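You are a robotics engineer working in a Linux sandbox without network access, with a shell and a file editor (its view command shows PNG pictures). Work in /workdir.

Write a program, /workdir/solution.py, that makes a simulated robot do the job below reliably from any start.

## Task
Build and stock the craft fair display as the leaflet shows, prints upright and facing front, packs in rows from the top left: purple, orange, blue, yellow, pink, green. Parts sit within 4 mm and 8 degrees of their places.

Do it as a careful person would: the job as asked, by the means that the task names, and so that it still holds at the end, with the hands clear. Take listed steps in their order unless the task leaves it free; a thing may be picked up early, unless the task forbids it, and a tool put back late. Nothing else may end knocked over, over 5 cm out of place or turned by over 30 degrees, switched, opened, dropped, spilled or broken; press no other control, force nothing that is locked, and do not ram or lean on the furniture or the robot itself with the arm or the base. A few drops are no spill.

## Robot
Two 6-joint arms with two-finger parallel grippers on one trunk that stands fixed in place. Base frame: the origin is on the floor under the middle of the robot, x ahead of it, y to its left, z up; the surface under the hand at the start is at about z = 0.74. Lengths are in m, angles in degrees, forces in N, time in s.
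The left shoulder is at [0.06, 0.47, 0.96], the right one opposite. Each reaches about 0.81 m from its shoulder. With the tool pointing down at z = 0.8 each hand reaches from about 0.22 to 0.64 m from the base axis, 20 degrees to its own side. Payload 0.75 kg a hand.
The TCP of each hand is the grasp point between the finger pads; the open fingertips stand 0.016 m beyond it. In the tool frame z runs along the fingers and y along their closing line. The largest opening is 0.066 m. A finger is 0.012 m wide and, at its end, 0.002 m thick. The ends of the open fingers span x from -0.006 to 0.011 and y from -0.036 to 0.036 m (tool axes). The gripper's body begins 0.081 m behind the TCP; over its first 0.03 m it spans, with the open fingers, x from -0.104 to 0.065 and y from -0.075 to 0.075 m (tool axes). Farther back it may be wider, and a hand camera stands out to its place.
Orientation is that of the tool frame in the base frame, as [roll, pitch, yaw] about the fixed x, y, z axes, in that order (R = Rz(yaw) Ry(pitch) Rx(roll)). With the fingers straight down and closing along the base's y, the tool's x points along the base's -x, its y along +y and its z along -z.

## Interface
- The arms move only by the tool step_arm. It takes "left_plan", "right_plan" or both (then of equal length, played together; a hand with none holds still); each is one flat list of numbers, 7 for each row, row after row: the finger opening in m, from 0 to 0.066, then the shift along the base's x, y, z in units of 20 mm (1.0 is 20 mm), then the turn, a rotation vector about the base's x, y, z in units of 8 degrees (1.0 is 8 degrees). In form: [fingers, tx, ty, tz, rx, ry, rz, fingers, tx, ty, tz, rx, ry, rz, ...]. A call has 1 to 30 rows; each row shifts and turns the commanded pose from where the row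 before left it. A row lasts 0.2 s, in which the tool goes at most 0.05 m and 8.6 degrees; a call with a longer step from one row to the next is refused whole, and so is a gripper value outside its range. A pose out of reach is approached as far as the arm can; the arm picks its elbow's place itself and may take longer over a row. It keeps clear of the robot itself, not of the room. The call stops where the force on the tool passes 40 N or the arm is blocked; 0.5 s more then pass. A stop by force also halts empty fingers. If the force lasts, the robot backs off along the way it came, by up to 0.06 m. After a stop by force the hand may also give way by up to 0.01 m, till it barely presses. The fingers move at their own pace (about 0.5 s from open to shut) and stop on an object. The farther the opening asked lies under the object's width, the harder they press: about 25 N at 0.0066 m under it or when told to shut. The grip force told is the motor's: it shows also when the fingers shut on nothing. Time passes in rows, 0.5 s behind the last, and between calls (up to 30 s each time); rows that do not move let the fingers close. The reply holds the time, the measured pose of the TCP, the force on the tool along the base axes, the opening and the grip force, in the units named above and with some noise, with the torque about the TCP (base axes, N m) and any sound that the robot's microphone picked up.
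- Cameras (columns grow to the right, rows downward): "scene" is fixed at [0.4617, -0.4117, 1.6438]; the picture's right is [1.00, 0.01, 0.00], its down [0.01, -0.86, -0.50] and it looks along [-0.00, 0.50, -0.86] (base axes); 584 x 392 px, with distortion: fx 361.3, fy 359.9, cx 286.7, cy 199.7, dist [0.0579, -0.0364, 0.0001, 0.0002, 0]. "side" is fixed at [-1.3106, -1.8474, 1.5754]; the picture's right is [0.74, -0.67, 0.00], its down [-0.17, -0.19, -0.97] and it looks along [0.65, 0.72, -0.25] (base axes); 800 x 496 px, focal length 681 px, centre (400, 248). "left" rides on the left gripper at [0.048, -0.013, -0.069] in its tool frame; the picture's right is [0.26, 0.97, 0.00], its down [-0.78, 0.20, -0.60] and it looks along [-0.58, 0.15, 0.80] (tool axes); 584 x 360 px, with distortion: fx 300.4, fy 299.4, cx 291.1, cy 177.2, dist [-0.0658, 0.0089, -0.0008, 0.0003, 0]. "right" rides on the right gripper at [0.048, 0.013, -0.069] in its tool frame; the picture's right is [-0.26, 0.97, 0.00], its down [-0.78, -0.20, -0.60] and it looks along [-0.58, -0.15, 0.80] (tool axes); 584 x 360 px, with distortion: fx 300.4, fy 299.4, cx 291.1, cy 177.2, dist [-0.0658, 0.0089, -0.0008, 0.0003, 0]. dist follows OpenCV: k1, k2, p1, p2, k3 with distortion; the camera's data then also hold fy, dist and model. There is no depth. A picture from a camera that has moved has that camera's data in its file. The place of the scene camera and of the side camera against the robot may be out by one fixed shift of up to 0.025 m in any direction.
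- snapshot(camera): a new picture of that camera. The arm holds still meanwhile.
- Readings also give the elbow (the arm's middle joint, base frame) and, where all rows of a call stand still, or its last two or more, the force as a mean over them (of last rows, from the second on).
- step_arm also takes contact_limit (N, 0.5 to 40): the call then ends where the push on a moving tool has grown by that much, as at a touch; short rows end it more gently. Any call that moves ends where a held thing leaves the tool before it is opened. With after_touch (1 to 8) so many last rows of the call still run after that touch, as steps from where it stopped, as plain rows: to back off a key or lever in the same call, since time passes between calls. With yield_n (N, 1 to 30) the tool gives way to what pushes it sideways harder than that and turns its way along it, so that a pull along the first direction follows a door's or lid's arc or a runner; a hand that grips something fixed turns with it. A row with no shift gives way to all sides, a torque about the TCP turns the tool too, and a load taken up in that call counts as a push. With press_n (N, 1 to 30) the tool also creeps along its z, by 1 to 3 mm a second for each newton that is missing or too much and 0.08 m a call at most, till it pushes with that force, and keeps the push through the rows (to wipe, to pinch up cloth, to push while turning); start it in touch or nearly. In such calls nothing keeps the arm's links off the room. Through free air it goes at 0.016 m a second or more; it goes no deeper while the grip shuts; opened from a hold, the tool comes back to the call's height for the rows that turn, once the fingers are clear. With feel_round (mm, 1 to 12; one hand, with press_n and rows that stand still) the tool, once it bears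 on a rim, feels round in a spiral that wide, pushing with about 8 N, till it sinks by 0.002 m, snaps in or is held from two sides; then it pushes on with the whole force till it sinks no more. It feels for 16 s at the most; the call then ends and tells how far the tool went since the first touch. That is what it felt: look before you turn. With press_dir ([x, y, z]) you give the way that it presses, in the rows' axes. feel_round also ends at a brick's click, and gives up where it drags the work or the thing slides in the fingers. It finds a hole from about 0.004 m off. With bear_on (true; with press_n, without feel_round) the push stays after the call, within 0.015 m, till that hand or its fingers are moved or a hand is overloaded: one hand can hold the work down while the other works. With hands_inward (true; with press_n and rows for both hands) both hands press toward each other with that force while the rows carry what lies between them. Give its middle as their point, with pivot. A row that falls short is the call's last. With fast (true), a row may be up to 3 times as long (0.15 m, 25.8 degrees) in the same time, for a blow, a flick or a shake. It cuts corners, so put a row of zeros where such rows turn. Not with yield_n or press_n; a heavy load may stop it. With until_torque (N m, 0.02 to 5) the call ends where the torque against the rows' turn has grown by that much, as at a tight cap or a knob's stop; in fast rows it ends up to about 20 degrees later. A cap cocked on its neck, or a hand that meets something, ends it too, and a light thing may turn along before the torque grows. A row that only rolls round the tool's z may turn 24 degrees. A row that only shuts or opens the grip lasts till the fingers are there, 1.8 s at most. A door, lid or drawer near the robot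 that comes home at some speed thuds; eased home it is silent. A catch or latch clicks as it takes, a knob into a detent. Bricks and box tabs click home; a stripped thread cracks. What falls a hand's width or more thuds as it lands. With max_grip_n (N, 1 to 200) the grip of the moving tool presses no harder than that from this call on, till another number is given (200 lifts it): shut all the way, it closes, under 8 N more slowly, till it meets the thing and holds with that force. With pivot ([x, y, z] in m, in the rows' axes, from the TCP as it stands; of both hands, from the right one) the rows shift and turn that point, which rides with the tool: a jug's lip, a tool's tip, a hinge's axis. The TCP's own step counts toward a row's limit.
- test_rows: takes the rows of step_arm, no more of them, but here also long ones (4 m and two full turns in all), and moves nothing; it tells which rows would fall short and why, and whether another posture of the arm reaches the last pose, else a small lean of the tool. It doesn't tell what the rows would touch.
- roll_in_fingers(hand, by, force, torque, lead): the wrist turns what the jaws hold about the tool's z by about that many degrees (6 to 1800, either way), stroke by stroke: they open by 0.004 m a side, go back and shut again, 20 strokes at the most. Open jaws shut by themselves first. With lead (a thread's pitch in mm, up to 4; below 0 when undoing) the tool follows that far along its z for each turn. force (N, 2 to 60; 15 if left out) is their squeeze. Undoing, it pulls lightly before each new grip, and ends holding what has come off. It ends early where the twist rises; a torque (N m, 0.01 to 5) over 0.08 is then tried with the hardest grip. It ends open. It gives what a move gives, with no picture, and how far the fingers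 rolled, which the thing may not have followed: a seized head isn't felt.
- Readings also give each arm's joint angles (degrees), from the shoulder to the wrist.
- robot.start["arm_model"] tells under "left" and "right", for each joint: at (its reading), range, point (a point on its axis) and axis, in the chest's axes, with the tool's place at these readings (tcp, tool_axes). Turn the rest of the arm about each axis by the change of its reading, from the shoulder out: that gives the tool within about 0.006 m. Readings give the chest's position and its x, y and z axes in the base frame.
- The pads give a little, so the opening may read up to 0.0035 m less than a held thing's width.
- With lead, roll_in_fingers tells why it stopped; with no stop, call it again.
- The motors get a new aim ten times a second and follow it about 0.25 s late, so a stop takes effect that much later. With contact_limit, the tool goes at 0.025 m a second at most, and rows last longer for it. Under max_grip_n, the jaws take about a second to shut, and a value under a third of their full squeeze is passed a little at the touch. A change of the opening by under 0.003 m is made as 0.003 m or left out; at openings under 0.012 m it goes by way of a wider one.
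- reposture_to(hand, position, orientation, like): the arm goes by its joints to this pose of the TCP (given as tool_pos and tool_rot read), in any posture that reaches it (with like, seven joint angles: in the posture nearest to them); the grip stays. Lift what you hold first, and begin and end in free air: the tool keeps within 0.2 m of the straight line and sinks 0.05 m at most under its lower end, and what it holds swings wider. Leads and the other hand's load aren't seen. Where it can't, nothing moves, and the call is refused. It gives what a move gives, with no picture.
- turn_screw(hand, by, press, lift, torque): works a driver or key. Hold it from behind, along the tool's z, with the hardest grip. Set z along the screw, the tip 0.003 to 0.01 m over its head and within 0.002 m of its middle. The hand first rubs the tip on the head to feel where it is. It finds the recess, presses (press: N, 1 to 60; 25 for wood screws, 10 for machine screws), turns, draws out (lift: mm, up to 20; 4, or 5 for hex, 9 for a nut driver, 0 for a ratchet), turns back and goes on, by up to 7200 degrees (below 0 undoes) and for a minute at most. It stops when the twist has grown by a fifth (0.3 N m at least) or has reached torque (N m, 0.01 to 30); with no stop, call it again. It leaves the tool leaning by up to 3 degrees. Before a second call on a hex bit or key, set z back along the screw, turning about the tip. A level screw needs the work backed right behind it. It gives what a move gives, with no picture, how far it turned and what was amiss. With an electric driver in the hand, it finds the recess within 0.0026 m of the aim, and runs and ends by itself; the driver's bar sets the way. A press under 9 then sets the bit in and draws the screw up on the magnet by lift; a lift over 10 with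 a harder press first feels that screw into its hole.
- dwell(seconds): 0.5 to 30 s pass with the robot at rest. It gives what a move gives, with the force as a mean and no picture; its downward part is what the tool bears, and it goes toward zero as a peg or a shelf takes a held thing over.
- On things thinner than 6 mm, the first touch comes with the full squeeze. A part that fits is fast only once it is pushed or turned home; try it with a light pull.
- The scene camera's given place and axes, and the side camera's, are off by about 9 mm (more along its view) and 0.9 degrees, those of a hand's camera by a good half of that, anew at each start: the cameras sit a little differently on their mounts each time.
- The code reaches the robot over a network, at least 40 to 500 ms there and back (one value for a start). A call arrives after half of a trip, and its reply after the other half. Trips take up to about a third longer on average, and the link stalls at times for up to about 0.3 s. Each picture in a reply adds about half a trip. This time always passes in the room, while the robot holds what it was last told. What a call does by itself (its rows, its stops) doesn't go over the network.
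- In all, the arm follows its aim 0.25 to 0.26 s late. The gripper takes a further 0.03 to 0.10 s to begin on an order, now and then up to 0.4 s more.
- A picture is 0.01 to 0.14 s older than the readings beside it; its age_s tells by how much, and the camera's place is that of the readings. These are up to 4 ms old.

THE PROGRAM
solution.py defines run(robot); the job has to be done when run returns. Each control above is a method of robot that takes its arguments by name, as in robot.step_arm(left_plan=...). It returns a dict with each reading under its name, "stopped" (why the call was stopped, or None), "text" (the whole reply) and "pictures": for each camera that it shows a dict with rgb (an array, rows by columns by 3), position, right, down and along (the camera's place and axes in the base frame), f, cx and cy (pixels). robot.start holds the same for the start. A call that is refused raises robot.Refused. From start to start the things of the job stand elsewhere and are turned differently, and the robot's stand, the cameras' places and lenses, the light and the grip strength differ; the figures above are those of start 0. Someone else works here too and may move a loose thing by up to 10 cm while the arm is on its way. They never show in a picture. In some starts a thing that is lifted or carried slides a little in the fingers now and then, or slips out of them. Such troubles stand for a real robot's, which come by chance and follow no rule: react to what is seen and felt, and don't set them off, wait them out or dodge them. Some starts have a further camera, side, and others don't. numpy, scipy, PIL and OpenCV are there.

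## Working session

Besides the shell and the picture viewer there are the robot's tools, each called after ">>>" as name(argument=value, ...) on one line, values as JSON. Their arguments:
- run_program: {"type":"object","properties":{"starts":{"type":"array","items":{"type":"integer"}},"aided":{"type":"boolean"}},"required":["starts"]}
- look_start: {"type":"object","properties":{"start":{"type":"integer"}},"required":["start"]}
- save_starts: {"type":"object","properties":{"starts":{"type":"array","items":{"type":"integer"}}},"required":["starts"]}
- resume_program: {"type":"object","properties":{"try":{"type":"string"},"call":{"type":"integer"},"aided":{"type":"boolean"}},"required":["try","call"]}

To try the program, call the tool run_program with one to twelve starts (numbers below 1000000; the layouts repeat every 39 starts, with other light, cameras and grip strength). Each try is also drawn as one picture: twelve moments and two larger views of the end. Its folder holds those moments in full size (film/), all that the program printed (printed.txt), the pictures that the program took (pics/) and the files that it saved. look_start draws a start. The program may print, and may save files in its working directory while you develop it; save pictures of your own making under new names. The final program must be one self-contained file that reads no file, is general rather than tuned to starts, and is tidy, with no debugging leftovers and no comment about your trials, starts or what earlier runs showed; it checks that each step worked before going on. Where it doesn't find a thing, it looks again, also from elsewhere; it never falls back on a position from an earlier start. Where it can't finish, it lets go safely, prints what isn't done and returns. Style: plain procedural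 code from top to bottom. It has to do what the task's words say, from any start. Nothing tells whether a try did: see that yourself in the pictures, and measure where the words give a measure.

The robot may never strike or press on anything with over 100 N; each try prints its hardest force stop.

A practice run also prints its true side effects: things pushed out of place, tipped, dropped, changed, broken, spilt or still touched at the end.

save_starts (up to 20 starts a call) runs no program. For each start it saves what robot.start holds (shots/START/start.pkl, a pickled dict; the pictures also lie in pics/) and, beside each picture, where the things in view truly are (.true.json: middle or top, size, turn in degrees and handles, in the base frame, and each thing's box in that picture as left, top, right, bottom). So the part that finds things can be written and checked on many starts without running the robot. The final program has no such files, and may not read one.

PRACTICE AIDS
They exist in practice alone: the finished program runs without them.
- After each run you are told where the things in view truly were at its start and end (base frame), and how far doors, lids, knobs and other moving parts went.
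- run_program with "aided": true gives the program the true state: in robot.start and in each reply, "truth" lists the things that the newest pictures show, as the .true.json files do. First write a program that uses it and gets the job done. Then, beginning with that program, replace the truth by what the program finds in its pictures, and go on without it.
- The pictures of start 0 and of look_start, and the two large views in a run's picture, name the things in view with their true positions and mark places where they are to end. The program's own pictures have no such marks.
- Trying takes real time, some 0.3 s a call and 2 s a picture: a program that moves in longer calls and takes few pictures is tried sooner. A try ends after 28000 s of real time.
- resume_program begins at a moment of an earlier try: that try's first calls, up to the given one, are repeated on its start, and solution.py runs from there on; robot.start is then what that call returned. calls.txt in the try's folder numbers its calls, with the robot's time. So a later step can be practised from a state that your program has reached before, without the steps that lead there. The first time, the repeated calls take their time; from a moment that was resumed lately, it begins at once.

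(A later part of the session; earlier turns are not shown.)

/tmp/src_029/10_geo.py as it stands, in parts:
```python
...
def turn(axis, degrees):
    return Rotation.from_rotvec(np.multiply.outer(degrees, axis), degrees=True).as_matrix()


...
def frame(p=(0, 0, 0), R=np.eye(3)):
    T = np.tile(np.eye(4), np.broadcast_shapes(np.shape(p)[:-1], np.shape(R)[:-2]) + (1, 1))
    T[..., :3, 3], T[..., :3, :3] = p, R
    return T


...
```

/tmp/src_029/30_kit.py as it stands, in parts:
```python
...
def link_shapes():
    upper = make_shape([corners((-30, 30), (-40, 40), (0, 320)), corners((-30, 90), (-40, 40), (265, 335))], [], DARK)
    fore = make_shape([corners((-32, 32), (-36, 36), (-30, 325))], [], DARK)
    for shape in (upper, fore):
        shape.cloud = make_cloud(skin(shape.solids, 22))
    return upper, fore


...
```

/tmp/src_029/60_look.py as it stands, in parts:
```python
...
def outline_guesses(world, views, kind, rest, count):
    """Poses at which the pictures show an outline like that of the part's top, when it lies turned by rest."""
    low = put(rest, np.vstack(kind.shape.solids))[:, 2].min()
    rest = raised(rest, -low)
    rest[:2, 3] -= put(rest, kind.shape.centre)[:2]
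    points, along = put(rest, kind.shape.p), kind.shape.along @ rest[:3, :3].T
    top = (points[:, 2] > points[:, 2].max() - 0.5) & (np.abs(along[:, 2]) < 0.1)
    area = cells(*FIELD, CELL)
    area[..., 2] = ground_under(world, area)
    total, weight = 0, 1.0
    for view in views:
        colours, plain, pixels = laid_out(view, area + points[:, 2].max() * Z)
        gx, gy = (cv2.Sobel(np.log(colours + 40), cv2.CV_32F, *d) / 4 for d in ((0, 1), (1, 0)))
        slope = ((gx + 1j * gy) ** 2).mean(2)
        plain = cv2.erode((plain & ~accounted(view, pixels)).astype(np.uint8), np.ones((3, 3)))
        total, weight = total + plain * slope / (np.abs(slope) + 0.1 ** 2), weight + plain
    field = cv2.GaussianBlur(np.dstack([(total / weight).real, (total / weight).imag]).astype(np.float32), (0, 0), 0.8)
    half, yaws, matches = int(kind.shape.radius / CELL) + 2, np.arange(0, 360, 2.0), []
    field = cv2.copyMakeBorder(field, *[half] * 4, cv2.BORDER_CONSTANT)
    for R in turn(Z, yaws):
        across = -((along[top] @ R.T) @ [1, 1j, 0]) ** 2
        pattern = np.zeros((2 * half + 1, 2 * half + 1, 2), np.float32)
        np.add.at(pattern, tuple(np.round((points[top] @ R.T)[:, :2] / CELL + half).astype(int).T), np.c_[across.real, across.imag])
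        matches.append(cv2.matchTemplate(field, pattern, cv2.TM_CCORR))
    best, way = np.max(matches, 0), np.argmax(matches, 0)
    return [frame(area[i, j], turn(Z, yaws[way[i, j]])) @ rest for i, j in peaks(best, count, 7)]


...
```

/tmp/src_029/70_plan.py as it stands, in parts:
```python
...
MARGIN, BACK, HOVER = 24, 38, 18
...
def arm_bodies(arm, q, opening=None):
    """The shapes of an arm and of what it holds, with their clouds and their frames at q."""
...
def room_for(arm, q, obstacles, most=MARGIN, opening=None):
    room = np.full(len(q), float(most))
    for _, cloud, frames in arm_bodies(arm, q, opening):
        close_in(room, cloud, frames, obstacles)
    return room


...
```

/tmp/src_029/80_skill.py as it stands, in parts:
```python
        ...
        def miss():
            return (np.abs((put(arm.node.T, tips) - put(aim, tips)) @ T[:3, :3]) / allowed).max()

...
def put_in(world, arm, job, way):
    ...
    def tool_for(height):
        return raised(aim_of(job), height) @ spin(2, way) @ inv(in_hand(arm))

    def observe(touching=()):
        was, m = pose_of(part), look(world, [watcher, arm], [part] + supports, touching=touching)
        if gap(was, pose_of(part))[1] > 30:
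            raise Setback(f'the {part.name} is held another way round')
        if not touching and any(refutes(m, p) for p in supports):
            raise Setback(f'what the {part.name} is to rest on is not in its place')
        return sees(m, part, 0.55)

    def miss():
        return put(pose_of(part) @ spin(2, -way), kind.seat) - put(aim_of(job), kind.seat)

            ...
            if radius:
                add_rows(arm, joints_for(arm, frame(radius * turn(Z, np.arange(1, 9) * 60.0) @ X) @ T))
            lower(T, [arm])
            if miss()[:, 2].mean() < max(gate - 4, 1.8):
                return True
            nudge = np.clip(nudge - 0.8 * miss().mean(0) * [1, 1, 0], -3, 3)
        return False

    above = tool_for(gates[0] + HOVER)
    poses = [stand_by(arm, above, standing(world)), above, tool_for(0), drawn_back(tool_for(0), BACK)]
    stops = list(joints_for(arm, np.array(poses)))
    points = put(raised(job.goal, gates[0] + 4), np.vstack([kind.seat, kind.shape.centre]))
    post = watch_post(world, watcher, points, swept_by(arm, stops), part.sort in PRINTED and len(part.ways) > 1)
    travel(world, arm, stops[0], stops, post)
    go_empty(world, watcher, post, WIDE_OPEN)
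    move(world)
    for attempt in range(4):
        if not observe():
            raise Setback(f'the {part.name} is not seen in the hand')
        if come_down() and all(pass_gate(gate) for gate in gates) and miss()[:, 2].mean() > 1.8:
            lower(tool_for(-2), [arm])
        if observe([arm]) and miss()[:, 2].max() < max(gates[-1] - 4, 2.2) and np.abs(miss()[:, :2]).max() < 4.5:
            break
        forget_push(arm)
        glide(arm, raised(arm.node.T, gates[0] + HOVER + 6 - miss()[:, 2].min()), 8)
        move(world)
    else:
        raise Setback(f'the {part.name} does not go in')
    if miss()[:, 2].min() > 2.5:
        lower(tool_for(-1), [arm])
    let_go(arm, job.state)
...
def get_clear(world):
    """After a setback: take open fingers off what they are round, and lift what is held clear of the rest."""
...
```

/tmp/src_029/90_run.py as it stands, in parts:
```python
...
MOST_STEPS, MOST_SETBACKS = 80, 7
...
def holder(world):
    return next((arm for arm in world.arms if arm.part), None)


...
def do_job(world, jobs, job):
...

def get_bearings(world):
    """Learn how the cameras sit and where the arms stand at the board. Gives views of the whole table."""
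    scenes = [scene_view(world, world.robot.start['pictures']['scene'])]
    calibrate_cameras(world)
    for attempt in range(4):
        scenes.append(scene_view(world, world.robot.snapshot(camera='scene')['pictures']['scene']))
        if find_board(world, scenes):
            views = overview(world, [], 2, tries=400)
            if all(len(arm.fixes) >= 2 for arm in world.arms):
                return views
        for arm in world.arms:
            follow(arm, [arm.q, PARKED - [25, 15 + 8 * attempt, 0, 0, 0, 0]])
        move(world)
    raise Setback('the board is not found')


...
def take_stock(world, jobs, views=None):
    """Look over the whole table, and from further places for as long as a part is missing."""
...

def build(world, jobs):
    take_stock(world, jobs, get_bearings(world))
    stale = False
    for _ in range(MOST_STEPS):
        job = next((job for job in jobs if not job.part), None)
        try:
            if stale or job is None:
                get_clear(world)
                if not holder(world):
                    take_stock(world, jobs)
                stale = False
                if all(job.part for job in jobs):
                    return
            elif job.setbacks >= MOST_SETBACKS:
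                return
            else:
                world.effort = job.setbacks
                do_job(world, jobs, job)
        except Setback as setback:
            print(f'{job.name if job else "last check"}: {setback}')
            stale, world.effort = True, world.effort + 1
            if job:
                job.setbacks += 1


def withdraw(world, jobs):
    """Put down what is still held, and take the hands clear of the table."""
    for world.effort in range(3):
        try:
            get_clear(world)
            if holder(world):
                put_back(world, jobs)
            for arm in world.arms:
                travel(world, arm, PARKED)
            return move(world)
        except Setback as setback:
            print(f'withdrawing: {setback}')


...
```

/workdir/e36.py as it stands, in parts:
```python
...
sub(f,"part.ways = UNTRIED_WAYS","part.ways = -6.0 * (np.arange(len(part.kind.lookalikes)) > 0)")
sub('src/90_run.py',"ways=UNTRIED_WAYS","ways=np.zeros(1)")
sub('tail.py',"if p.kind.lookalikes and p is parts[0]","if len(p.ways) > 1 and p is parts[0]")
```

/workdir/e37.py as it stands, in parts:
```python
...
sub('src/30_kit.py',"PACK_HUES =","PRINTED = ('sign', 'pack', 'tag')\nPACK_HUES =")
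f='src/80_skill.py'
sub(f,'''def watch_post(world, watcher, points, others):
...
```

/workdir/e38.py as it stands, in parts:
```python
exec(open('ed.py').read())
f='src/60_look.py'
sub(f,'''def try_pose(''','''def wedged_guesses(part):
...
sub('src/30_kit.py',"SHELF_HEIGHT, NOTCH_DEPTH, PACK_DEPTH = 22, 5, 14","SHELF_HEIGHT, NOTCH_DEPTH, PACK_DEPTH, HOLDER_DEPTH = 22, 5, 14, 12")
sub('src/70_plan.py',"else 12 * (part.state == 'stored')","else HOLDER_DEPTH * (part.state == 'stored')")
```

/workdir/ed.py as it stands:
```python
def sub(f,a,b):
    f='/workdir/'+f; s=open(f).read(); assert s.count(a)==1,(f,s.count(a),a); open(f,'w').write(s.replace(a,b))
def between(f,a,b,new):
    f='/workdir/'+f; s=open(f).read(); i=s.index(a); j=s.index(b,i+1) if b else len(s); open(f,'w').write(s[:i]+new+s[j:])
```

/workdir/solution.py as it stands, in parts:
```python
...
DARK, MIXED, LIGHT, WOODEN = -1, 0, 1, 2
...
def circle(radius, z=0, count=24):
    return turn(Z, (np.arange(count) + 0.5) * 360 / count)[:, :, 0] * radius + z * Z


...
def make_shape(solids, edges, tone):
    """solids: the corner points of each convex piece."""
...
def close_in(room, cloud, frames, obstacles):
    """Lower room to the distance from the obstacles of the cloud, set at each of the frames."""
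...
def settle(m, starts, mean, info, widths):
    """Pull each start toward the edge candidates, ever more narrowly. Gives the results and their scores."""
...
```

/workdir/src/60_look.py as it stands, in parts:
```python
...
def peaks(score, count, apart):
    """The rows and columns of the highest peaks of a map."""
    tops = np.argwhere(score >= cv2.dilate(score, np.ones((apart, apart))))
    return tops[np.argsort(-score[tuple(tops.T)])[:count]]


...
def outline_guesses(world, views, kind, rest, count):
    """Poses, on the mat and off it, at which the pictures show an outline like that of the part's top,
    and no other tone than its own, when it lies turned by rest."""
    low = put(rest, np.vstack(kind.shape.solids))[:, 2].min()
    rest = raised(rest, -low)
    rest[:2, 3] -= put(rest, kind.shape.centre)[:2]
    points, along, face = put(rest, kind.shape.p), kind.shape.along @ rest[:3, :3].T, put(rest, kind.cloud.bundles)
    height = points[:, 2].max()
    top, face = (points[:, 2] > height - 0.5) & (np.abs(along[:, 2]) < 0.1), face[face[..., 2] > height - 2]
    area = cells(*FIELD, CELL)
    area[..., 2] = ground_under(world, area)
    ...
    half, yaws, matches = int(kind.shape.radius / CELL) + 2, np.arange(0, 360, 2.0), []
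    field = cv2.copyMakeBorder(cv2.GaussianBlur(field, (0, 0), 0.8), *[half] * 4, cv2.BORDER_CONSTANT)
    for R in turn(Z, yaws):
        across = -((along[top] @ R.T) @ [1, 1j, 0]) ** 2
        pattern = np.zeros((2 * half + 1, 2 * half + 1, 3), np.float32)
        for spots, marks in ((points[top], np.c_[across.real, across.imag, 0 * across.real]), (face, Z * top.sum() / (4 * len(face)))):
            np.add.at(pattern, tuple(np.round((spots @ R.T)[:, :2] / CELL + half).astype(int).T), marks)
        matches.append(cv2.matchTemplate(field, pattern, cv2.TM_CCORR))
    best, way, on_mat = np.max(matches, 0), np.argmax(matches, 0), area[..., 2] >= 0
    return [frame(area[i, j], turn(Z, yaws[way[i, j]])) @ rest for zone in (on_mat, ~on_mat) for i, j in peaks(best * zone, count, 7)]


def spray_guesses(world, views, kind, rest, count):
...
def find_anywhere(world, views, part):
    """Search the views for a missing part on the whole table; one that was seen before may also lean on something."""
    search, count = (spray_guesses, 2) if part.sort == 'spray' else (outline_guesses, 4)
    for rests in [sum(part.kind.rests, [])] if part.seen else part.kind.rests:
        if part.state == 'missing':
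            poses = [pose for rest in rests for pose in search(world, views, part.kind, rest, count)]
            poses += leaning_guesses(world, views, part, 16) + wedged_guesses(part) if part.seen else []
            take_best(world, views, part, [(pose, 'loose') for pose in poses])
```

```bash
cd /workdir && cp /tmp/src_029/60_look.py src/60_look.py && python - <<'EOF'
exec(open('ed.py').read())
sub('src/60_look.py','''    best, way = np.max(matches, 0), np.argmax(matches, 0)
    return [frame(area[i, j], turn(Z, yaws[way[i, j]])) @ rest for i, j in peaks(best, count, 7)]
''','''    best, way, on_mat = np.max(matches, 0), np.argmax(matches, 0), area[..., 2] >= 0
    return [frame(area[i, j], turn(Z, yaws[way[i, j]])) @ rest
            for i, j in [*peaks(best * on_mat, 2 * count, 7), *peaks(best * ~on_mat, count, 7)]]
''')
sub('src/60_look.py','''    """Poses at which the pictures show an outline like that of the part's top, when it lies turned by rest."""''',
'''    """Poses, on the mat and off it, at which the pictures show an outline like that of the part's top,
    when it lies turned by rest."""''')
sub('src/60_look.py','(outline_guesses, 4)','(outline_guesses, 3)')
EOF
cat src/50_arm.py
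```

```text
# ---------------------------------------------------------------- the arms: kinematics and their errors
# q is always as the motors read it. The pictures tell where the shoulder stands on the board,
# and how the true joints and the true tool differ from the readings.

SHOULDER, ELBOW, FOREARM, WRIST_TO_TCP = np.array([60, -470, 960]), np.array([59.5, 0, 300]), 300, 199.8
JOINTS = [(2, 0 * Z), (1, 0 * Z), (1, ELBOW), (2, FOREARM * Z), (1, 0 * Z), (2, 0 * Z)]
LOW, HIGH = np.array([-170, -95, 22, -165, 13, -168]), np.array([170, 66, 165, 165, 120, 168])
MOUNTS = {'left': [47.82, -12.71, -69.54, -31.16, -23.97, 72.44], 'right': [47.92, 12.8, -69.62, -25.68, -33.36, 100.79]}
ERROR_SIZES = np.r_[18, 18, 5, 0.15, 0.15, 1.5, spread(1.2, 0.25), 1.5, 1, 1, 3, 2.5, 3, 0.01, 0.3, 0.3, 1, 1, 0.01]
UNMODELLED = np.diag(np.square(spread(0.35, 0.08)))


def links(side, q):
    """The frames of the six joints and of the tool, from the shoulder."""
    frames = [np.eye(4)]
    for j, (axis, step) in enumerate(JOINTS):
        frames.append(frames[-1] @ frame(step) @ spin(axis, q[..., j] * (side if axis == 2 else 1)))
    return frames[1:] + [frames[-1] @ frame(WRIST_TO_TCP * Z)]


def solve_joints(side, T):
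    """Joints that bring the tool to T, from the shoulder; beyond its reach the arm is stretched."""
    wrist = T[..., :3, 3] - WRIST_TO_TCP * T[..., :3, 2]
    upper, crook = length(ELBOW), np.arctan2(ELBOW[0], ELBOW[2])
    bend = np.arccos(np.clip((length(wrist) ** 2 - upper ** 2 - FOREARM ** 2) / (2 * upper * FOREARM), -1, 1))
    lift = (np.arctan2(length(wrist[..., :2]), wrist[..., 2]) - crook
            - np.arctan2(FOREARM * np.sin(bend), upper + FOREARM * np.cos(bend)))
    q1, q2, q3 = np.degrees([np.arctan2(wrist[..., 1], wrist[..., 0]), lift, bend + crook])
    M = spin(1, -q2 - q3) @ spin(2, -q1) @ T
    q4, q5, q6 = np.degrees([np.arctan2(M[..., 1, 2], M[..., 0, 2]), np.arccos(np.clip(M[..., 2, 2], -1, 1)),
                             np.arctan2(M[..., 2, 1], -M[..., 2, 0])])
    return np.stack([side * q1, q2, q3, side * q4, q5, side * q6], -1)


def leverage(side, q):
    """The lever of the hand's weight about each joint, in half metres."""
    frames = links(side, q)
    weight = put(frames[-1], -100 * Z)
    return np.stack([np.cross(F[..., :3, axis], F[..., :3, 3] - weight)[..., 2] * (side if axis == 2 else 1)
                     for F, (axis, _) in zip(frames, JOINTS)], -1) / 500


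def error_model(arm, errors):
    """The errors are those of the shoulder's place, of the tool, of the joints' zeros, and the joints' sag."""
    return dict(side=arm.side, errors=errors, base=arm.first_base @ from_six(errors[:6]), tip=from_six(errors[6:12]),
                rest=np.zeros(6))


def joint_errors(arm, q):
    return arm.errors[12:18] + arm.errors[18:] * leverage(arm.side, q) + arm.rest


def arm_frames(arm, q):
    """Where the upper arm, the forearm and the tool truly are on the board."""
    frames = links(arm.side, q + joint_errors(arm, q))
    return arm.base @ frames[1], arm.base @ frames[2], arm.base @ frames[-1] @ arm.tip


def tool_at(arm, q):
    return arm_frames(arm, q)[2]


def joints_for(arm, T):
    q = solve_joints(arm.side, inv(arm.base) @ T @ inv(arm.tip))
    return q - joint_errors(arm, q - arm.errors[12:18])


def take_pose(arm, T):
    """Take in a reading of the tool's pose in the robot's frame."""
    q = solve_joints(arm.side, inv(arm.shoulder) @ T)
    arm.q, arm.rest = q, arm.rest * np.exp(-length(q - arm.q) / 40)
    arm.node.T = tool_at(arm, q)


def place_arm(arm, base):
    """Begin to learn the arm's errors afresh, from a rough place of its shoulder."""
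    arm.first_base, arm.fixes, arm.cov = base, [], np.diag(ERROR_SIZES ** 2)
    vars(arm).update(error_model(arm, np.zeros(24)))
    arm.node.T = tool_at(arm, arm.q)


def doubt_tool(arm):
    tools = np.array([tool_at(Bag(**error_model(arm, arm.errors + step)), arm.q) for step in 0.01 * np.eye(25, 24)])
    J = to_six(inv(tools[24]) @ tools[:24]).T * 100
    arm.node.T0, arm.node.cov = arm.node.T, J @ arm.cov @ J.T + UNMODELLED


def learn_errors(arm):
    """Keep what a fit has found out about the tool's pose, and fit the arm's errors to all such findings."""
    n, prior = arm.node, np.linalg.inv(arm.node.cov)
    found = np.linalg.inv(np.linalg.inv(n.post) - 0.999 * prior)
    arm.fixes.append((arm.q, inv(n.T), found @ prior @ to_six(inv(n.T) @ n.T0),
                      np.linalg.inv(np.linalg.cholesky(found + UNMODELLED))))
    q, back, shift, weight = map(np.array, zip(*(arm.fixes[:8] + arm.fixes[8:][-60:])))

    def misfit(errors):
        miss = np.einsum('kij,kj->ki', weight, to_six(back @ tool_at(Bag(**error_model(arm, errors)), q)) + shift)
        return np.r_[(miss / (1 + length(miss)[:, None] ** 2 / 25) ** 0.25).ravel(), errors / ERROR_SIZES]

    result = least_squares(misfit, arm.errors, x_scale=ERROR_SIZES, ftol=1e-2, max_nfev=20)
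    vars(arm).update(error_model(arm, result.x), cov=np.linalg.inv(result.jac.T @ result.jac))
    arm.rest = joints_for(arm, n.T) - arm.q


def read_tool(reply, name):
    R = Rotation.from_euler('xyz', reply[name + '_tool_rot'], degrees=True).as_matrix()
    return frame(np.array(reply[name + '_tool_pos']) * 1000, R)


def nearest_turn(columns):
    U, _, V = np.linalg.svd(np.column_stack(columns))
    return U @ V


def read_camera(picture):
    return frame(np.array(picture['position']) * 1000, nearest_turn([picture[k] for k in ('right', 'down', 'along')]))


def make_arm(start, name, side):
    shoulder, model = frame(SHOULDER * [1, side, 1]), start['arm_model'][name]
    tool = frame(np.array(model['tcp']) * 1000 + SHOULDER[2] * Z, nearest_turn(model['tool_axes']))
    q = solve_joints(side, inv(shoulder) @ tool)
    arm = Bag(name=name, side=side, shoulder=shoulder, node=node(tool), q=q, plan=[q], rows=[], part=None, grip_width=None,
              aim=tool, aim_known=False, bias=np.zeros(6), biases=[np.zeros(6)], heading=np.zeros(6), opening=WIDE_OPEN,
              width=start[name + '_width'] * 1000, reading=tool, stated_mounts=[],
              mount=node(from_six(MOUNTS[name]), [3.5, 3.5, 7, 0.4, 0.4, 0.4]))
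    place_arm(arm, shoulder)
    return arm


# ---------------------------------------------------------------- moving
# Rows are queued for each arm and then played together. A joint stays short of its aim by a slack that
# depends on the way it last went, by a droop under the hand's weight, and by a bias that is learned
# from each stop in free air.

SLACK, LOADED_SLACK = np.array([0.13, 0.2, 0.35, 0.12, 0.22, 0.15]), np.array([0, 0.65, 0, 0, 0, 0])
DROOP = np.array([0, -1.25, -0.55, -0.5, -0.6, 0])


def aim_for(arm, q):
    lever = leverage(arm.side, q)
    lead = arm.bias + DROOP * lever + (SLACK + LOADED_SLACK * np.abs(lever)) * arm.heading
    return arm.shoulder @ links(arm.side, q + lead)[-1]


def add_rows(arm, path):
    for k, q in enumerate(path):
        ahead = path[min(k + 1, len(path) - 1)] - arm.plan[-1]
        arm.heading = np.where(np.abs(ahead) > 0.2 * SLACK + 0.1 * LOADED_SLACK, np.sign(ahead), arm.heading)
        aim = aim_for(arm, q)
        shift, swing = aim[:3, 3] - arm.aim[:3, 3], to_six(aim @ inv(arm.aim))[3:]
        n = int(max(length(shift) / 49, length(swing) / 8.5)) + 1
        arm.rows += [[arm.opening / 1000, *(shift / 20 / n), *(swing / 8 / n)]] * n
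        arm.plan += [q] * n
        arm.aim = aim


def pause(arm, rows):
    arm.rows += [[arm.opening / 1000, 0, 0, 0, 0, 0, 0]] * rows
    arm.plan += arm.plan[-1:] * rows


def set_opening(arm, opening, rows=0):
    arm.opening = opening
    pause(arm, rows)


def glide(arm, T, step=12):
    """Queue a straight move of the tool, in rows of about step mm."""
    start = tool_at(arm, arm.plan[-1])
    move = to_six(inv(start) @ T)
    n = int(max(length(move[:3]) / step, length(move[3:]) / 4)) + 1
    path = joints_for(arm, start @ from_six(np.outer(np.arange(1, n + 1) / n, move)))
    add_rows(arm, np.clip(path, LOW - [4, 4, 5, 5, 8, 5], HIGH + [4, 3, 5, 5, 4, 5]))


def forget_push(arm):
    """Drop what the bias has taken up while the tool was held back by something."""
    arm.bias = np.median(arm.biases[-7:], 0)


def play(world, touching=()):
    """Run the queued rows. The arms in touching may bear on something. Gives the reason of a stop, or None."""
    moving = [arm for arm in world.arms if arm.rows]
    count, stopped = max([len(arm.rows) + 1 for arm in moving], default=0), None
    for arm in moving:
        pause(arm, count - len(arm.rows))
    for first in range(0, count, 30):
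        reply = world.robot.step_arm(**{arm.name + '_plan': [float(v) for row in arm.rows[first:first + 30] for v in row]
                                        for arm in moving})
        for arm in world.arms:
            arm.reading, arm.width = read_tool(reply, arm.name), reply[arm.name + '_width'] * 1000
            take_pose(arm, arm.reading)
        stopped = reply['stopped'] or ('out of reach' if 'out of reach' in reply['text'] else None)
        if stopped:
            break
    for arm in world.arms:
        free = arm.rows and all(arm is not other for other in touching)
        if (arm.rows and stopped) or (free and not arm.aim_known):
            forget_push(arm)
            arm.heading = arm.heading * (not stopped)
            arm.aim, arm.aim_known = aim_for(arm, arm.q), not stopped
        elif free:
            miss = gap(arm.node.T, tool_at(arm, arm.plan[-1]))[0]
            arm.bias = np.clip(arm.bias + min(0.7, 8 / (miss + 1)) * (arm.plan[-1] - arm.q), -6, 6)
            if miss < 3:
                arm.biases.append(arm.bias)
        arm.plan, arm.rows = [arm.q], []
    return stopped
```

```bash
cd /workdir && sed -n 1,67p src/30_kit.py; grep -n "def close_in" -B2 -A25 src/20_shape.py; grep -n "def circle" -A6 src/*.py
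```

```text
# ---------------------------------------------------------------- the hand and the arm's links, as shapes

PAD, FINGERTIP = np.array([3.8, 0, 9.0]), np.array([3.8, 0, 16.2])
WIDE_OPEN = 66


@lru_cache(None)
def finger_shape(side):
    """A finger at zero opening, in the tool's frame."""
    mirror = np.array([1, side, 1])
    a, b, c, d = np.array([(-1.24, .14, 16.2), (8.79, .14, 16.2), (8.79, 1.85, 16.2), (-1.24, 1.85, 16.2)]) * mirror
    e, f, g, h = np.array([(-19.6, 5.1, -36), (18.96, 5.1, -36), (19.26, 24.3, -36), (-17, 24.3, -36)]) * mirror
    inner, outer, near, far = np.array([(0, -1, -.08), (0, 1, .33), (1, 0, .25), (-1, 0, .33)]) * mirror
    solids = [np.array([a, b, c, d, e, f, g, h]),
              np.vstack([[e, f, g, h], corners((-23, 27), (6, 27), (-48, -59)) * mirror]),
              corners((-19, 18), (7, 27), (-59, -75)) * mirror]
    edges = [edge(a, b, inner, Z), edge(a, e, inner, far), edge(c, g, near, outer), edge(b, f, inner, near)]
    return make_shape(solids, edges, DARK)


@lru_cache(None)
def palm_shape(side):
    wrist = [(x, y, z) for x, y in turn(Z, np.arange(8) * 45.0)[:, :2, 0] * 40 for z in (-138, -225)]
    mount = [(x, y, z) for y in (-24, 24) for x, z in [(-100, -99), (-62, -112), (-72, -138), (-112, -120)]]
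    return make_shape([corners((-18, 20), (-74, 74), (-73, -102)), corners((-40, 20), (-17, 17), (-96, -140)),
                       corners((18, 66), (2 * side, 25 * side), (-68, -93)), np.array(mount),
                       corners((-75, -30), (-16, 16), (-114, -140)), np.array(wrist)], [], DARK)


@lru_cache(None)
def palm_skin(side):
    return skin(palm_shape(side).solids, 9)


@lru_cache(None)
def hand_shape(side, opening):
    solids = [s + Y * k * opening / 2 for k in (-1, 1) for s in finger_shape(k).solids]
    shape = make_shape(solids + palm_shape(side).solids, [], DARK)
    shape.cloud = make_cloud(np.vstack([skin(solids, 5), palm_skin(side)]))
    return shape


@lru_cache(None)
def link_shapes():
    upper = make_shape([corners((-30, 30), (-40, 40), (0, 320)), corners((-30, 90), (-40, 40), (265, 335))], [], DARK)
    fore = make_shape([corners((-32, 32), (-36, 36), (-30, 325))], [], DARK)
    for shape in (upper, fore):
        shape.cloud = make_cloud(skin(shape.solids, 22))
    return upper, fore


# ---------------------------------------------------------------- the kit
# The board's frame lies on the mat under the middle of the base: x to the back, y to the left, z up.
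# A part's frame lies at the middle of its lower end, with the board's axes when the part is in its place.

STEPS = [(-48, 26), (-10, 50), (28, 74)]
SIDE_SLOTS = [85, -85]
SIGN_SLOT, TAG_SLOT, POCKET = (60, 0, 128), (-48, 141, 2), (-42.2, -141.8, 3.8)
RACKS = [(15, -205, 3), (15, -253, 3)]
SIGN_HOLDER, TAG_HOLDER = (85, 310, 2), (-130, 130, 2)
PACK_HOLDERS = [(x, y, 2) for x in (-115, -20, 75) for y in (-315, -393)]
SHELF_HEIGHT, NOTCH_DEPTH, PACK_DEPTH, HOLDER_DEPTH = 22, 5, 14, 12
PRINTED = ('sign', 'pack', 'tag')
PACK_HUES = {'purple': 272, 'orange': 22, 'blue': 208, 'yellow': 48, 'pink': 335, 'green': 140}


153-
154-
155:def close_in(room, cloud, frames, obstacles):
156-    """Lower room to the distance from the obstacles of the cloud, set at each of the frames."""
157-    middles = put(frames, cloud.centre)
158-    for shape, T in obstacles:
159-        to_shape = inv(T)
160-        rows = np.flatnonzero((box_distance(shape, put(to_shape, middles)) - cloud.radius < room) & (room > 0))
161-        if not len(rows):
162-            continue
163-        F = to_shape @ frames[rows]
164-        centres = put(F, cloud.centres)
165-        i, k = np.nonzero(box_distance(shape, centres) - cloud.radii < room[rows, None])
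166-        if not len(i):
167-            continue
168-        rough = distance_to(shape, centres[i, k])
169-        np.minimum.at(room, rows[i], rough + cloud.radii[k])
170-        near = (rough - cloud.radii[k] < room[rows[i]]) & (room[rows[i]] > 0)
171-        if near.any():
172-            i, k = i[near], k[near]
173-            np.minimum.at(room, rows[i], distance_to(shape, put(F[i], cloud.bundles[k])).min(1))
174-
src/20_shape.py:57:def circle(radius, z=0, count=24):
src/20_shape.py-58-    return turn(Z, (np.arange(count) + 0.5) * 360 / count)[:, :, 0] * radius + z * Z
src/20_shape.py-59-
src/20_shape.py-60-
src/20_shape.py-61-def round_edges(rings):
src/20_shape.py-62-    """The outline of a round thing that is given as a row of rings of points."""
src/20_shape.py-63-    rings = np.array(rings)
```

```bash
cd /workdir && python - <<'EOF'
exec(open('ed.py').read())
sub('src/30_kit.py','''    return upper, fore

''','''    return upper, fore


@lru_cache(None)
def shoulder_shape():
    return make_shape([np.vstack([circle(55, z, 12) for z in (-122, 40)])], [], DARK)

''')
sub('src/70_plan.py','''    for _, cloud, frames in arm_bodies(arm, q, opening):
        close_in(room, cloud, frames, obstacles)
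    return room
''','''    for shape, cloud, frames in arm_bodies(arm, q, opening):
        close_in(room, cloud, frames, obstacles + [(shoulder_shape(), arm.base)] * (shape is not link_shapes()[0]))
    return room
''')
between('src/90_run.py','def build(world, jobs):','def withdraw','''def build(world, jobs):
    """Work through the jobs. At first, after each setback and at the end, look over the whole table."""
    stale = True
    for _ in range(MOST_STEPS):
        job = next((job for job in jobs if not job.part), None)
        if job and job.setbacks >= MOST_SETBACKS + stale:
            return
        try:
            if stale or job is None:
                get_clear(world)
                if not holder(world):
                    take_stock(world, jobs, None if has_bearings(world) else get_bearings(world))
                stale = False
                if all(job.part for job in jobs):
                    return
            else:
                world.effort = job.setbacks
                do_job(world, jobs, job)
        except Setback as setback:
            print(f'{job.name if job else "last check"}: {setback}')
            stale, world.effort = True, world.effort + 1
            if job:
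                job.setbacks += 1


''')
sub('src/90_run.py','''def get_bearings(world):''','''def has_bearings(world):
    return all(len(arm.fixes) >= 2 for arm in world.arms)


def get_bearings(world):''')
sub('src/90_run.py','''            if all(len(arm.fixes) >= 2 for arm in world.arms):
                return views''','''            if has_bearings(world):
                return views''')
sub('src/90_run.py','''    try:
        build(world, jobs)
    except Setback as setback:
        print(setback)
    withdraw''','''    build(world, jobs)
    withdraw''')
sub('src/80_skill.py','''    above = tool_for(gates[0] + HOVER)
''','''    def seated(lenient):
        """Whether the part is down; with lenient, a bar that is well into its notches is left to settle."""
        aside, high = np.abs(miss()[:, :2]).max(), miss()[:, 2]
        return ((aside < 4.5 and high.max() < max(gates[-1] - 4, 2.2))
                or (lenient and len(gates) > 1 and aside < 2 and high.mean() < gates[-1] - 0.5))

    above = tool_for(gates[0] + HOVER)
''')
sub('src/80_skill.py','''        if observe([arm]) and miss()[:, 2].max() < max(gates[-1] - 4, 2.2) and np.abs(miss()[:, :2]).max() < 4.5:
''','''        if observe([arm]) and seated(attempt > 0):
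''')
EOF
grep -n "room_for(" src/*.py | grep -v "def "; cat tail.py | head -120; python build.py dev; python -m pyflakes solution.py 2>/dev/null | head
```

```text
src/70_plan.py:94:    end_tools, end_room = tool_at(arm, ends), room_for(arm, ends, obstacles)
src/70_plan.py:108:            checked[key] = max((np.minimum(wanted, MARGIN) - room_for(arm, path, obstacles)).max(), overhang(path))
src/70_plan.py:148:    clear = np.flatnonzero(room_for(arm, options, bodies + standing(world), MARGIN + 20) >= MARGIN + 20 * (refuge is None))
src/70_plan.py:155:    if len(then) and room_for(arm, np.array([goal, *then]), swept_by(other, other.plan[-1:])).min() < MARGIN:
src/70_plan.py:164:    if meanwhile and room_for(arm, path[::2], swept_by(other, meanwhile[::2]), MARGIN + 10).min() < MARGIN + 10:
src/70_plan.py:176:    room = np.where(np.isfinite(posture_cost(q)), room_for(arm, q, obstacles, MARGIN - 2), -9).reshape(len(ways), -1)
src/70_plan.py:215:        chosen += list(some[room_for(arm, q[some], obstacles, MARGIN + 6, WIDE_OPEN) >= MARGIN + 6][:40 - len(chosen)])
src/80_skill.py:49:    narrow, wide = (room_for(arm, q, obstacles, 18, opening) for opening in (opening_for(width), WIDE_OPEN))


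# ================================================================ DEV TAIL
import pickle, time, os, traceback, re
np.set_printoptions(precision=2, suppress=True, linewidth=200)
DEV = Bag(f=None, clock=0, n=0, pics=[], calls=[], world=None, truth=None, t0=time.time(), looks=[], depth=0, drop=None, dropped=set())
def log(*a):
    print('%6.1f' % DEV.clock, *a, file=DEV.f, flush=True)
class Spy:
    def __init__(s, r): s.r, s.start, s.Refused = r, r.start, r.Refused
    def __getattr__(s, name):
        def call(**kw):
            t = time.time(); dropped = False
            if name == 'step_arm' and DEV.drop and DEV.drop[0] + '_plan' in kw:
                key = DEV.drop[0] + '_plan'; busy = np.flatnonzero(np.abs(np.reshape(kw[key], (-1, 7))[:, 1:]).max(1) > 0.05); n = len(busy)
                if n > DEV.drop[1] + 1 and busy[DEV.drop[1] + 1] < 26:
                    kw = {k: np.reshape(v, (-1, 7))[:busy[DEV.drop[1] + 1] + 1].copy() for k, v in kw.items()}
                    kw[key][-2:, 0] = min(0.066, DEV.drop[2] / 1000 + 0.016)
                    kw = {k: [float(x) for x in np.vstack([v, [[v[-1, 0]] + [0] * 6] * 3]).ravel()] for k, v in kw.items()}
                    DEV.drop, dropped = None, key
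                else: DEV.drop[1] = max(DEV.drop[1] - n, 2)
            rep = getattr(s.r, name)(**kw); DEV.n += 1
            if dropped:
                rep = s.r.step_arm(**{dropped: [0.0] * 21}); rep['stopped'] = 'DEV DROP'
            DEV.clock = rep.get('clock', DEV.clock); DEV.last = rep
            if 'truth' in rep: DEV.truth = rep['truth']
            DEV.calls.append((name, kw, {k: v for k, v in rep.items() if k != 'pictures'}, time.time() - t))
            if rep.get('stopped'): log('  STOPPED', rep['stopped'])
            for line in rep['text'].split('\n'):
                if not re.match(r'(clock|left_|right_|chest|left joints|right joints|stops so far|taken|stopped)', line): log('  TEXT', line[:200])
            return rep
        return call
def draw(view, scale=1.5):
    im = cv2.resize(np.clip(view.rgb, 0, 255).astype(np.uint8), None, fx=scale, fy=scale, interpolation=cv2.INTER_CUBIC)
    s = edge_samples(view, [k for k, it in enumerate(view.items) if len(it.shape.p)], 4)
    if len(s.p):
        wh, we = edge_candidates(view, s, 3, 2); ok = (we * np.exp(-.5 * (wh / .5) ** 2)).sum(1) > .1
        for p, o in zip(s.pixel, ok):
            x, y = ((p + .5) * scale - .5); cv2.circle(im, (int(x * 16), int(y * 16)), 14, (0, 255, 0) if o else (255, 0, 0), -1, cv2.LINE_AA, 4)
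    return np.ascontiguousarray(im[::-1, ::-1])
def snapshot_state(world):
    return dict(base=world.base.T, arms=[{k: (v if k not in ('part',) else (v and v.name)) for k, v in vars(a).items() if k not in ('rows', 'stated_mounts')} for a in world.arms],
                parts=[dict(name=p.name, sort=p.sort, state=p.state, colour=p.colour, ways=p.ways, seen=p.seen, home=p.home and Bag(goal=p.home.goal, state=p.home.state, rests_on=[]), chain=p.chain, node=p.node) for p in world.parts])
_hand_view = hand_view
def hand_view(world, arm):
    v = _hand_view(world, arm); DEV.pics.append((DEV.n, arm.name, v.rgb.astype(np.uint8), v.lens, arm.q.copy(), arm.width)); return v
_look = look
def look(world, arms, parts=(), tries=30, **kw):
    before = pickle.dumps(snapshot_state(world)); old = [pose_of(p) for p in parts]; tools = [a.node.T for a in arms]; t = time.process_time()
    m = _look(world, arms, parts, tries, **kw); t = time.process_time() - t
    DEV.looks.append(dict(n=DEV.n, arms=[a.name for a in arms], parts=[p.name for p in parts], before=before, after=pickle.dumps(snapshot_state(world)), pics=list(range(len(DEV.pics) - len(arms), len(DEV.pics))), truth=DEV.truth))
    out = ['  look#%d n%d' % (len(DEV.looks) - 1, DEV.n), '%.1fs' % t, 'known %.2f/%d' % share_found(m, known_names(world) - {p.name for p in parts})]
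    for a, T in zip(arms, tools): out += [a.name[0], to_six(inv(T) @ a.node.T).round(1)]
    log(*out)
    for p in on_table(world):
        if refutes(m, p): log('       REFUTED', p.name, p.state, '%.2f/%d' % share_found(m, [p.name]))
    for p, T in zip(parts, old):
        log('      ', p.name, p.state, '%.2f/%d' % share_found(m, [p.name]), 'at', to_six(pose_of(p)).round(1), 'moved', to_six(inv(T) @ pose_of(p)).round(1), *(['slip', to_six(p.node.T).round(1)] if p.state == 'held' else []), *([p.ways.round()] if len(p.ways) > 1 and p is parts[0] else []))
    return m
_play = play
def play(world, touching=()):
    want = {a.name: (a.plan[-1], len(a.rows)) for a in world.arms if a.rows}
    r = _play(world, touching)
    for a in world.arms:
        if a.name in want:
            q, n = want[a.name]; T = tool_at(a, q)
            log('    play n%d' % DEV.n, a.name[0], n, 'at', a.node.T[:3, 3].round(1), 'miss', (a.node.T - T)[:3, 3].round(1), 'dq', (a.q - q).round(2), 'w %.1f' % a.width, 'F', np.array(DEV.last[a.name + '_ft_force']))
    return r
def gs(g): T = g.T[0]; return 'lean%d sink%d w%d p%s a%s c%s' % (to_six(g.lean)[4], g.sink, g.width[0], put(T, PAD).round().astype(int), T[:3, 2].round(2), T[:3, 0].round(2))
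def traced(name, describe):
    f = globals()[name]
    def g(*a, **kw):
        log(name.upper(), describe(*a, **kw), 'real %.0f' % (time.time() - DEV.t0))
        try: return f(*a, **kw)
        except Setback as e: log('SETBACK in', name, e); raise
    globals()[name] = g
_pick_up = pick_up
def pick_up(world, plan):
    _pick_up(world, plan); job = next(j for j in DEV.jobs if not j.part)
    if DROPS(DEV.seed, [j.name for j in DEV.jobs].index(job.name)) and job.name not in DEV.dropped and plan.part.sort == job.sort:
        DEV.dropped.add(job.name); DEV.drop = [plan.arm.name, int(DEV.rng.integers(2, 11)), plan.arm.width]; log('WILL DROP', plan.part.name, DEV.drop)
class Enough(BaseException): pass
_do_job = do_job
def do_job(world, jobs, job):
    if [j.name for j in jobs].index(job.name) >= JOB_LIMIT: raise Enough
    return _do_job(world, jobs, job)
traced('do_job', lambda w, js, j: j.name)
traced('pick_up', lambda w, p: '%s %s cost %.1f %s' % (p.part.name, p.arm.name, p.cost, gs(p.grip)))
traced('hand_over', lambda w, p: '%s at %s' % (gs(p.taken), to_six(p.meeting).round()))
traced('put_in', lambda w, a, j, way: '%s %s to %s' % (a.name, gs(held_grip(a)), j.goal[:3, 3].round()))
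traced('put_back', lambda w, js: '')
traced('get_clear', lambda w: '')
_find_route = find_route
def find_route(arm, goal, obstacles):
    r = _find_route(arm, goal, obstacles)
    if r[1] > 0: log('  SHORT', arm.name, '%.1f' % r[1])
    return r
_take_stock = take_stock
def take_stock(world, jobs, views=None):
    log('TAKE_STOCK'); t = time.process_time(); _take_stock(world, jobs, views)
    log('  stock %.0fs' % (time.process_time() - t), [(p.name, p.state, p.colour) for p in world.parts if p.state == 'missing' or (p.sort == 'pack' and DEV.n < 60)])
    for p in world.parts:
        if p.state == 'loose' or (p.state == 'placed' and not p.job): log('       ', p.name, p.state, pose_of(p)[:3, 3].round(1), Rotation.from_matrix(pose_of(p)[:3, :3]).as_euler('yxz', degrees=True).round(1))
_follow_base = follow_base
def follow_base(world, jobs, views):
    was = world.base.T; _follow_base(world, jobs, views)
    if world.base.T is not was: log('  BASE MOVED', to_six(world.base.T).round(1))
traced('look_round', lambda w, v, p: p.name)
_make_world = make_world
def make_world(robot):
    DEV.world = _make_world(robot); return DEV.world
_make_jobs = make_jobs
def make_jobs():
    DEV.jobs = _make_jobs(); return DEV.jobs
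_run = run
def run(robot):
    DEV.f = open('log.txt', 'w'); DEV.truth0 = DEV.truth = robot.start.get('truth'); DEV.t0 = time.time()
    DEV.seed = int(abs(sum(robot.start['left_tool_pos']) + 7 * sum(robot.start['right_tool_pos'])) * 1e4); DEV.rng = np.random.default_rng(DEV.seed)
    try: _run(Spy(robot))
    except Enough: print('enough')
2585 lines
```

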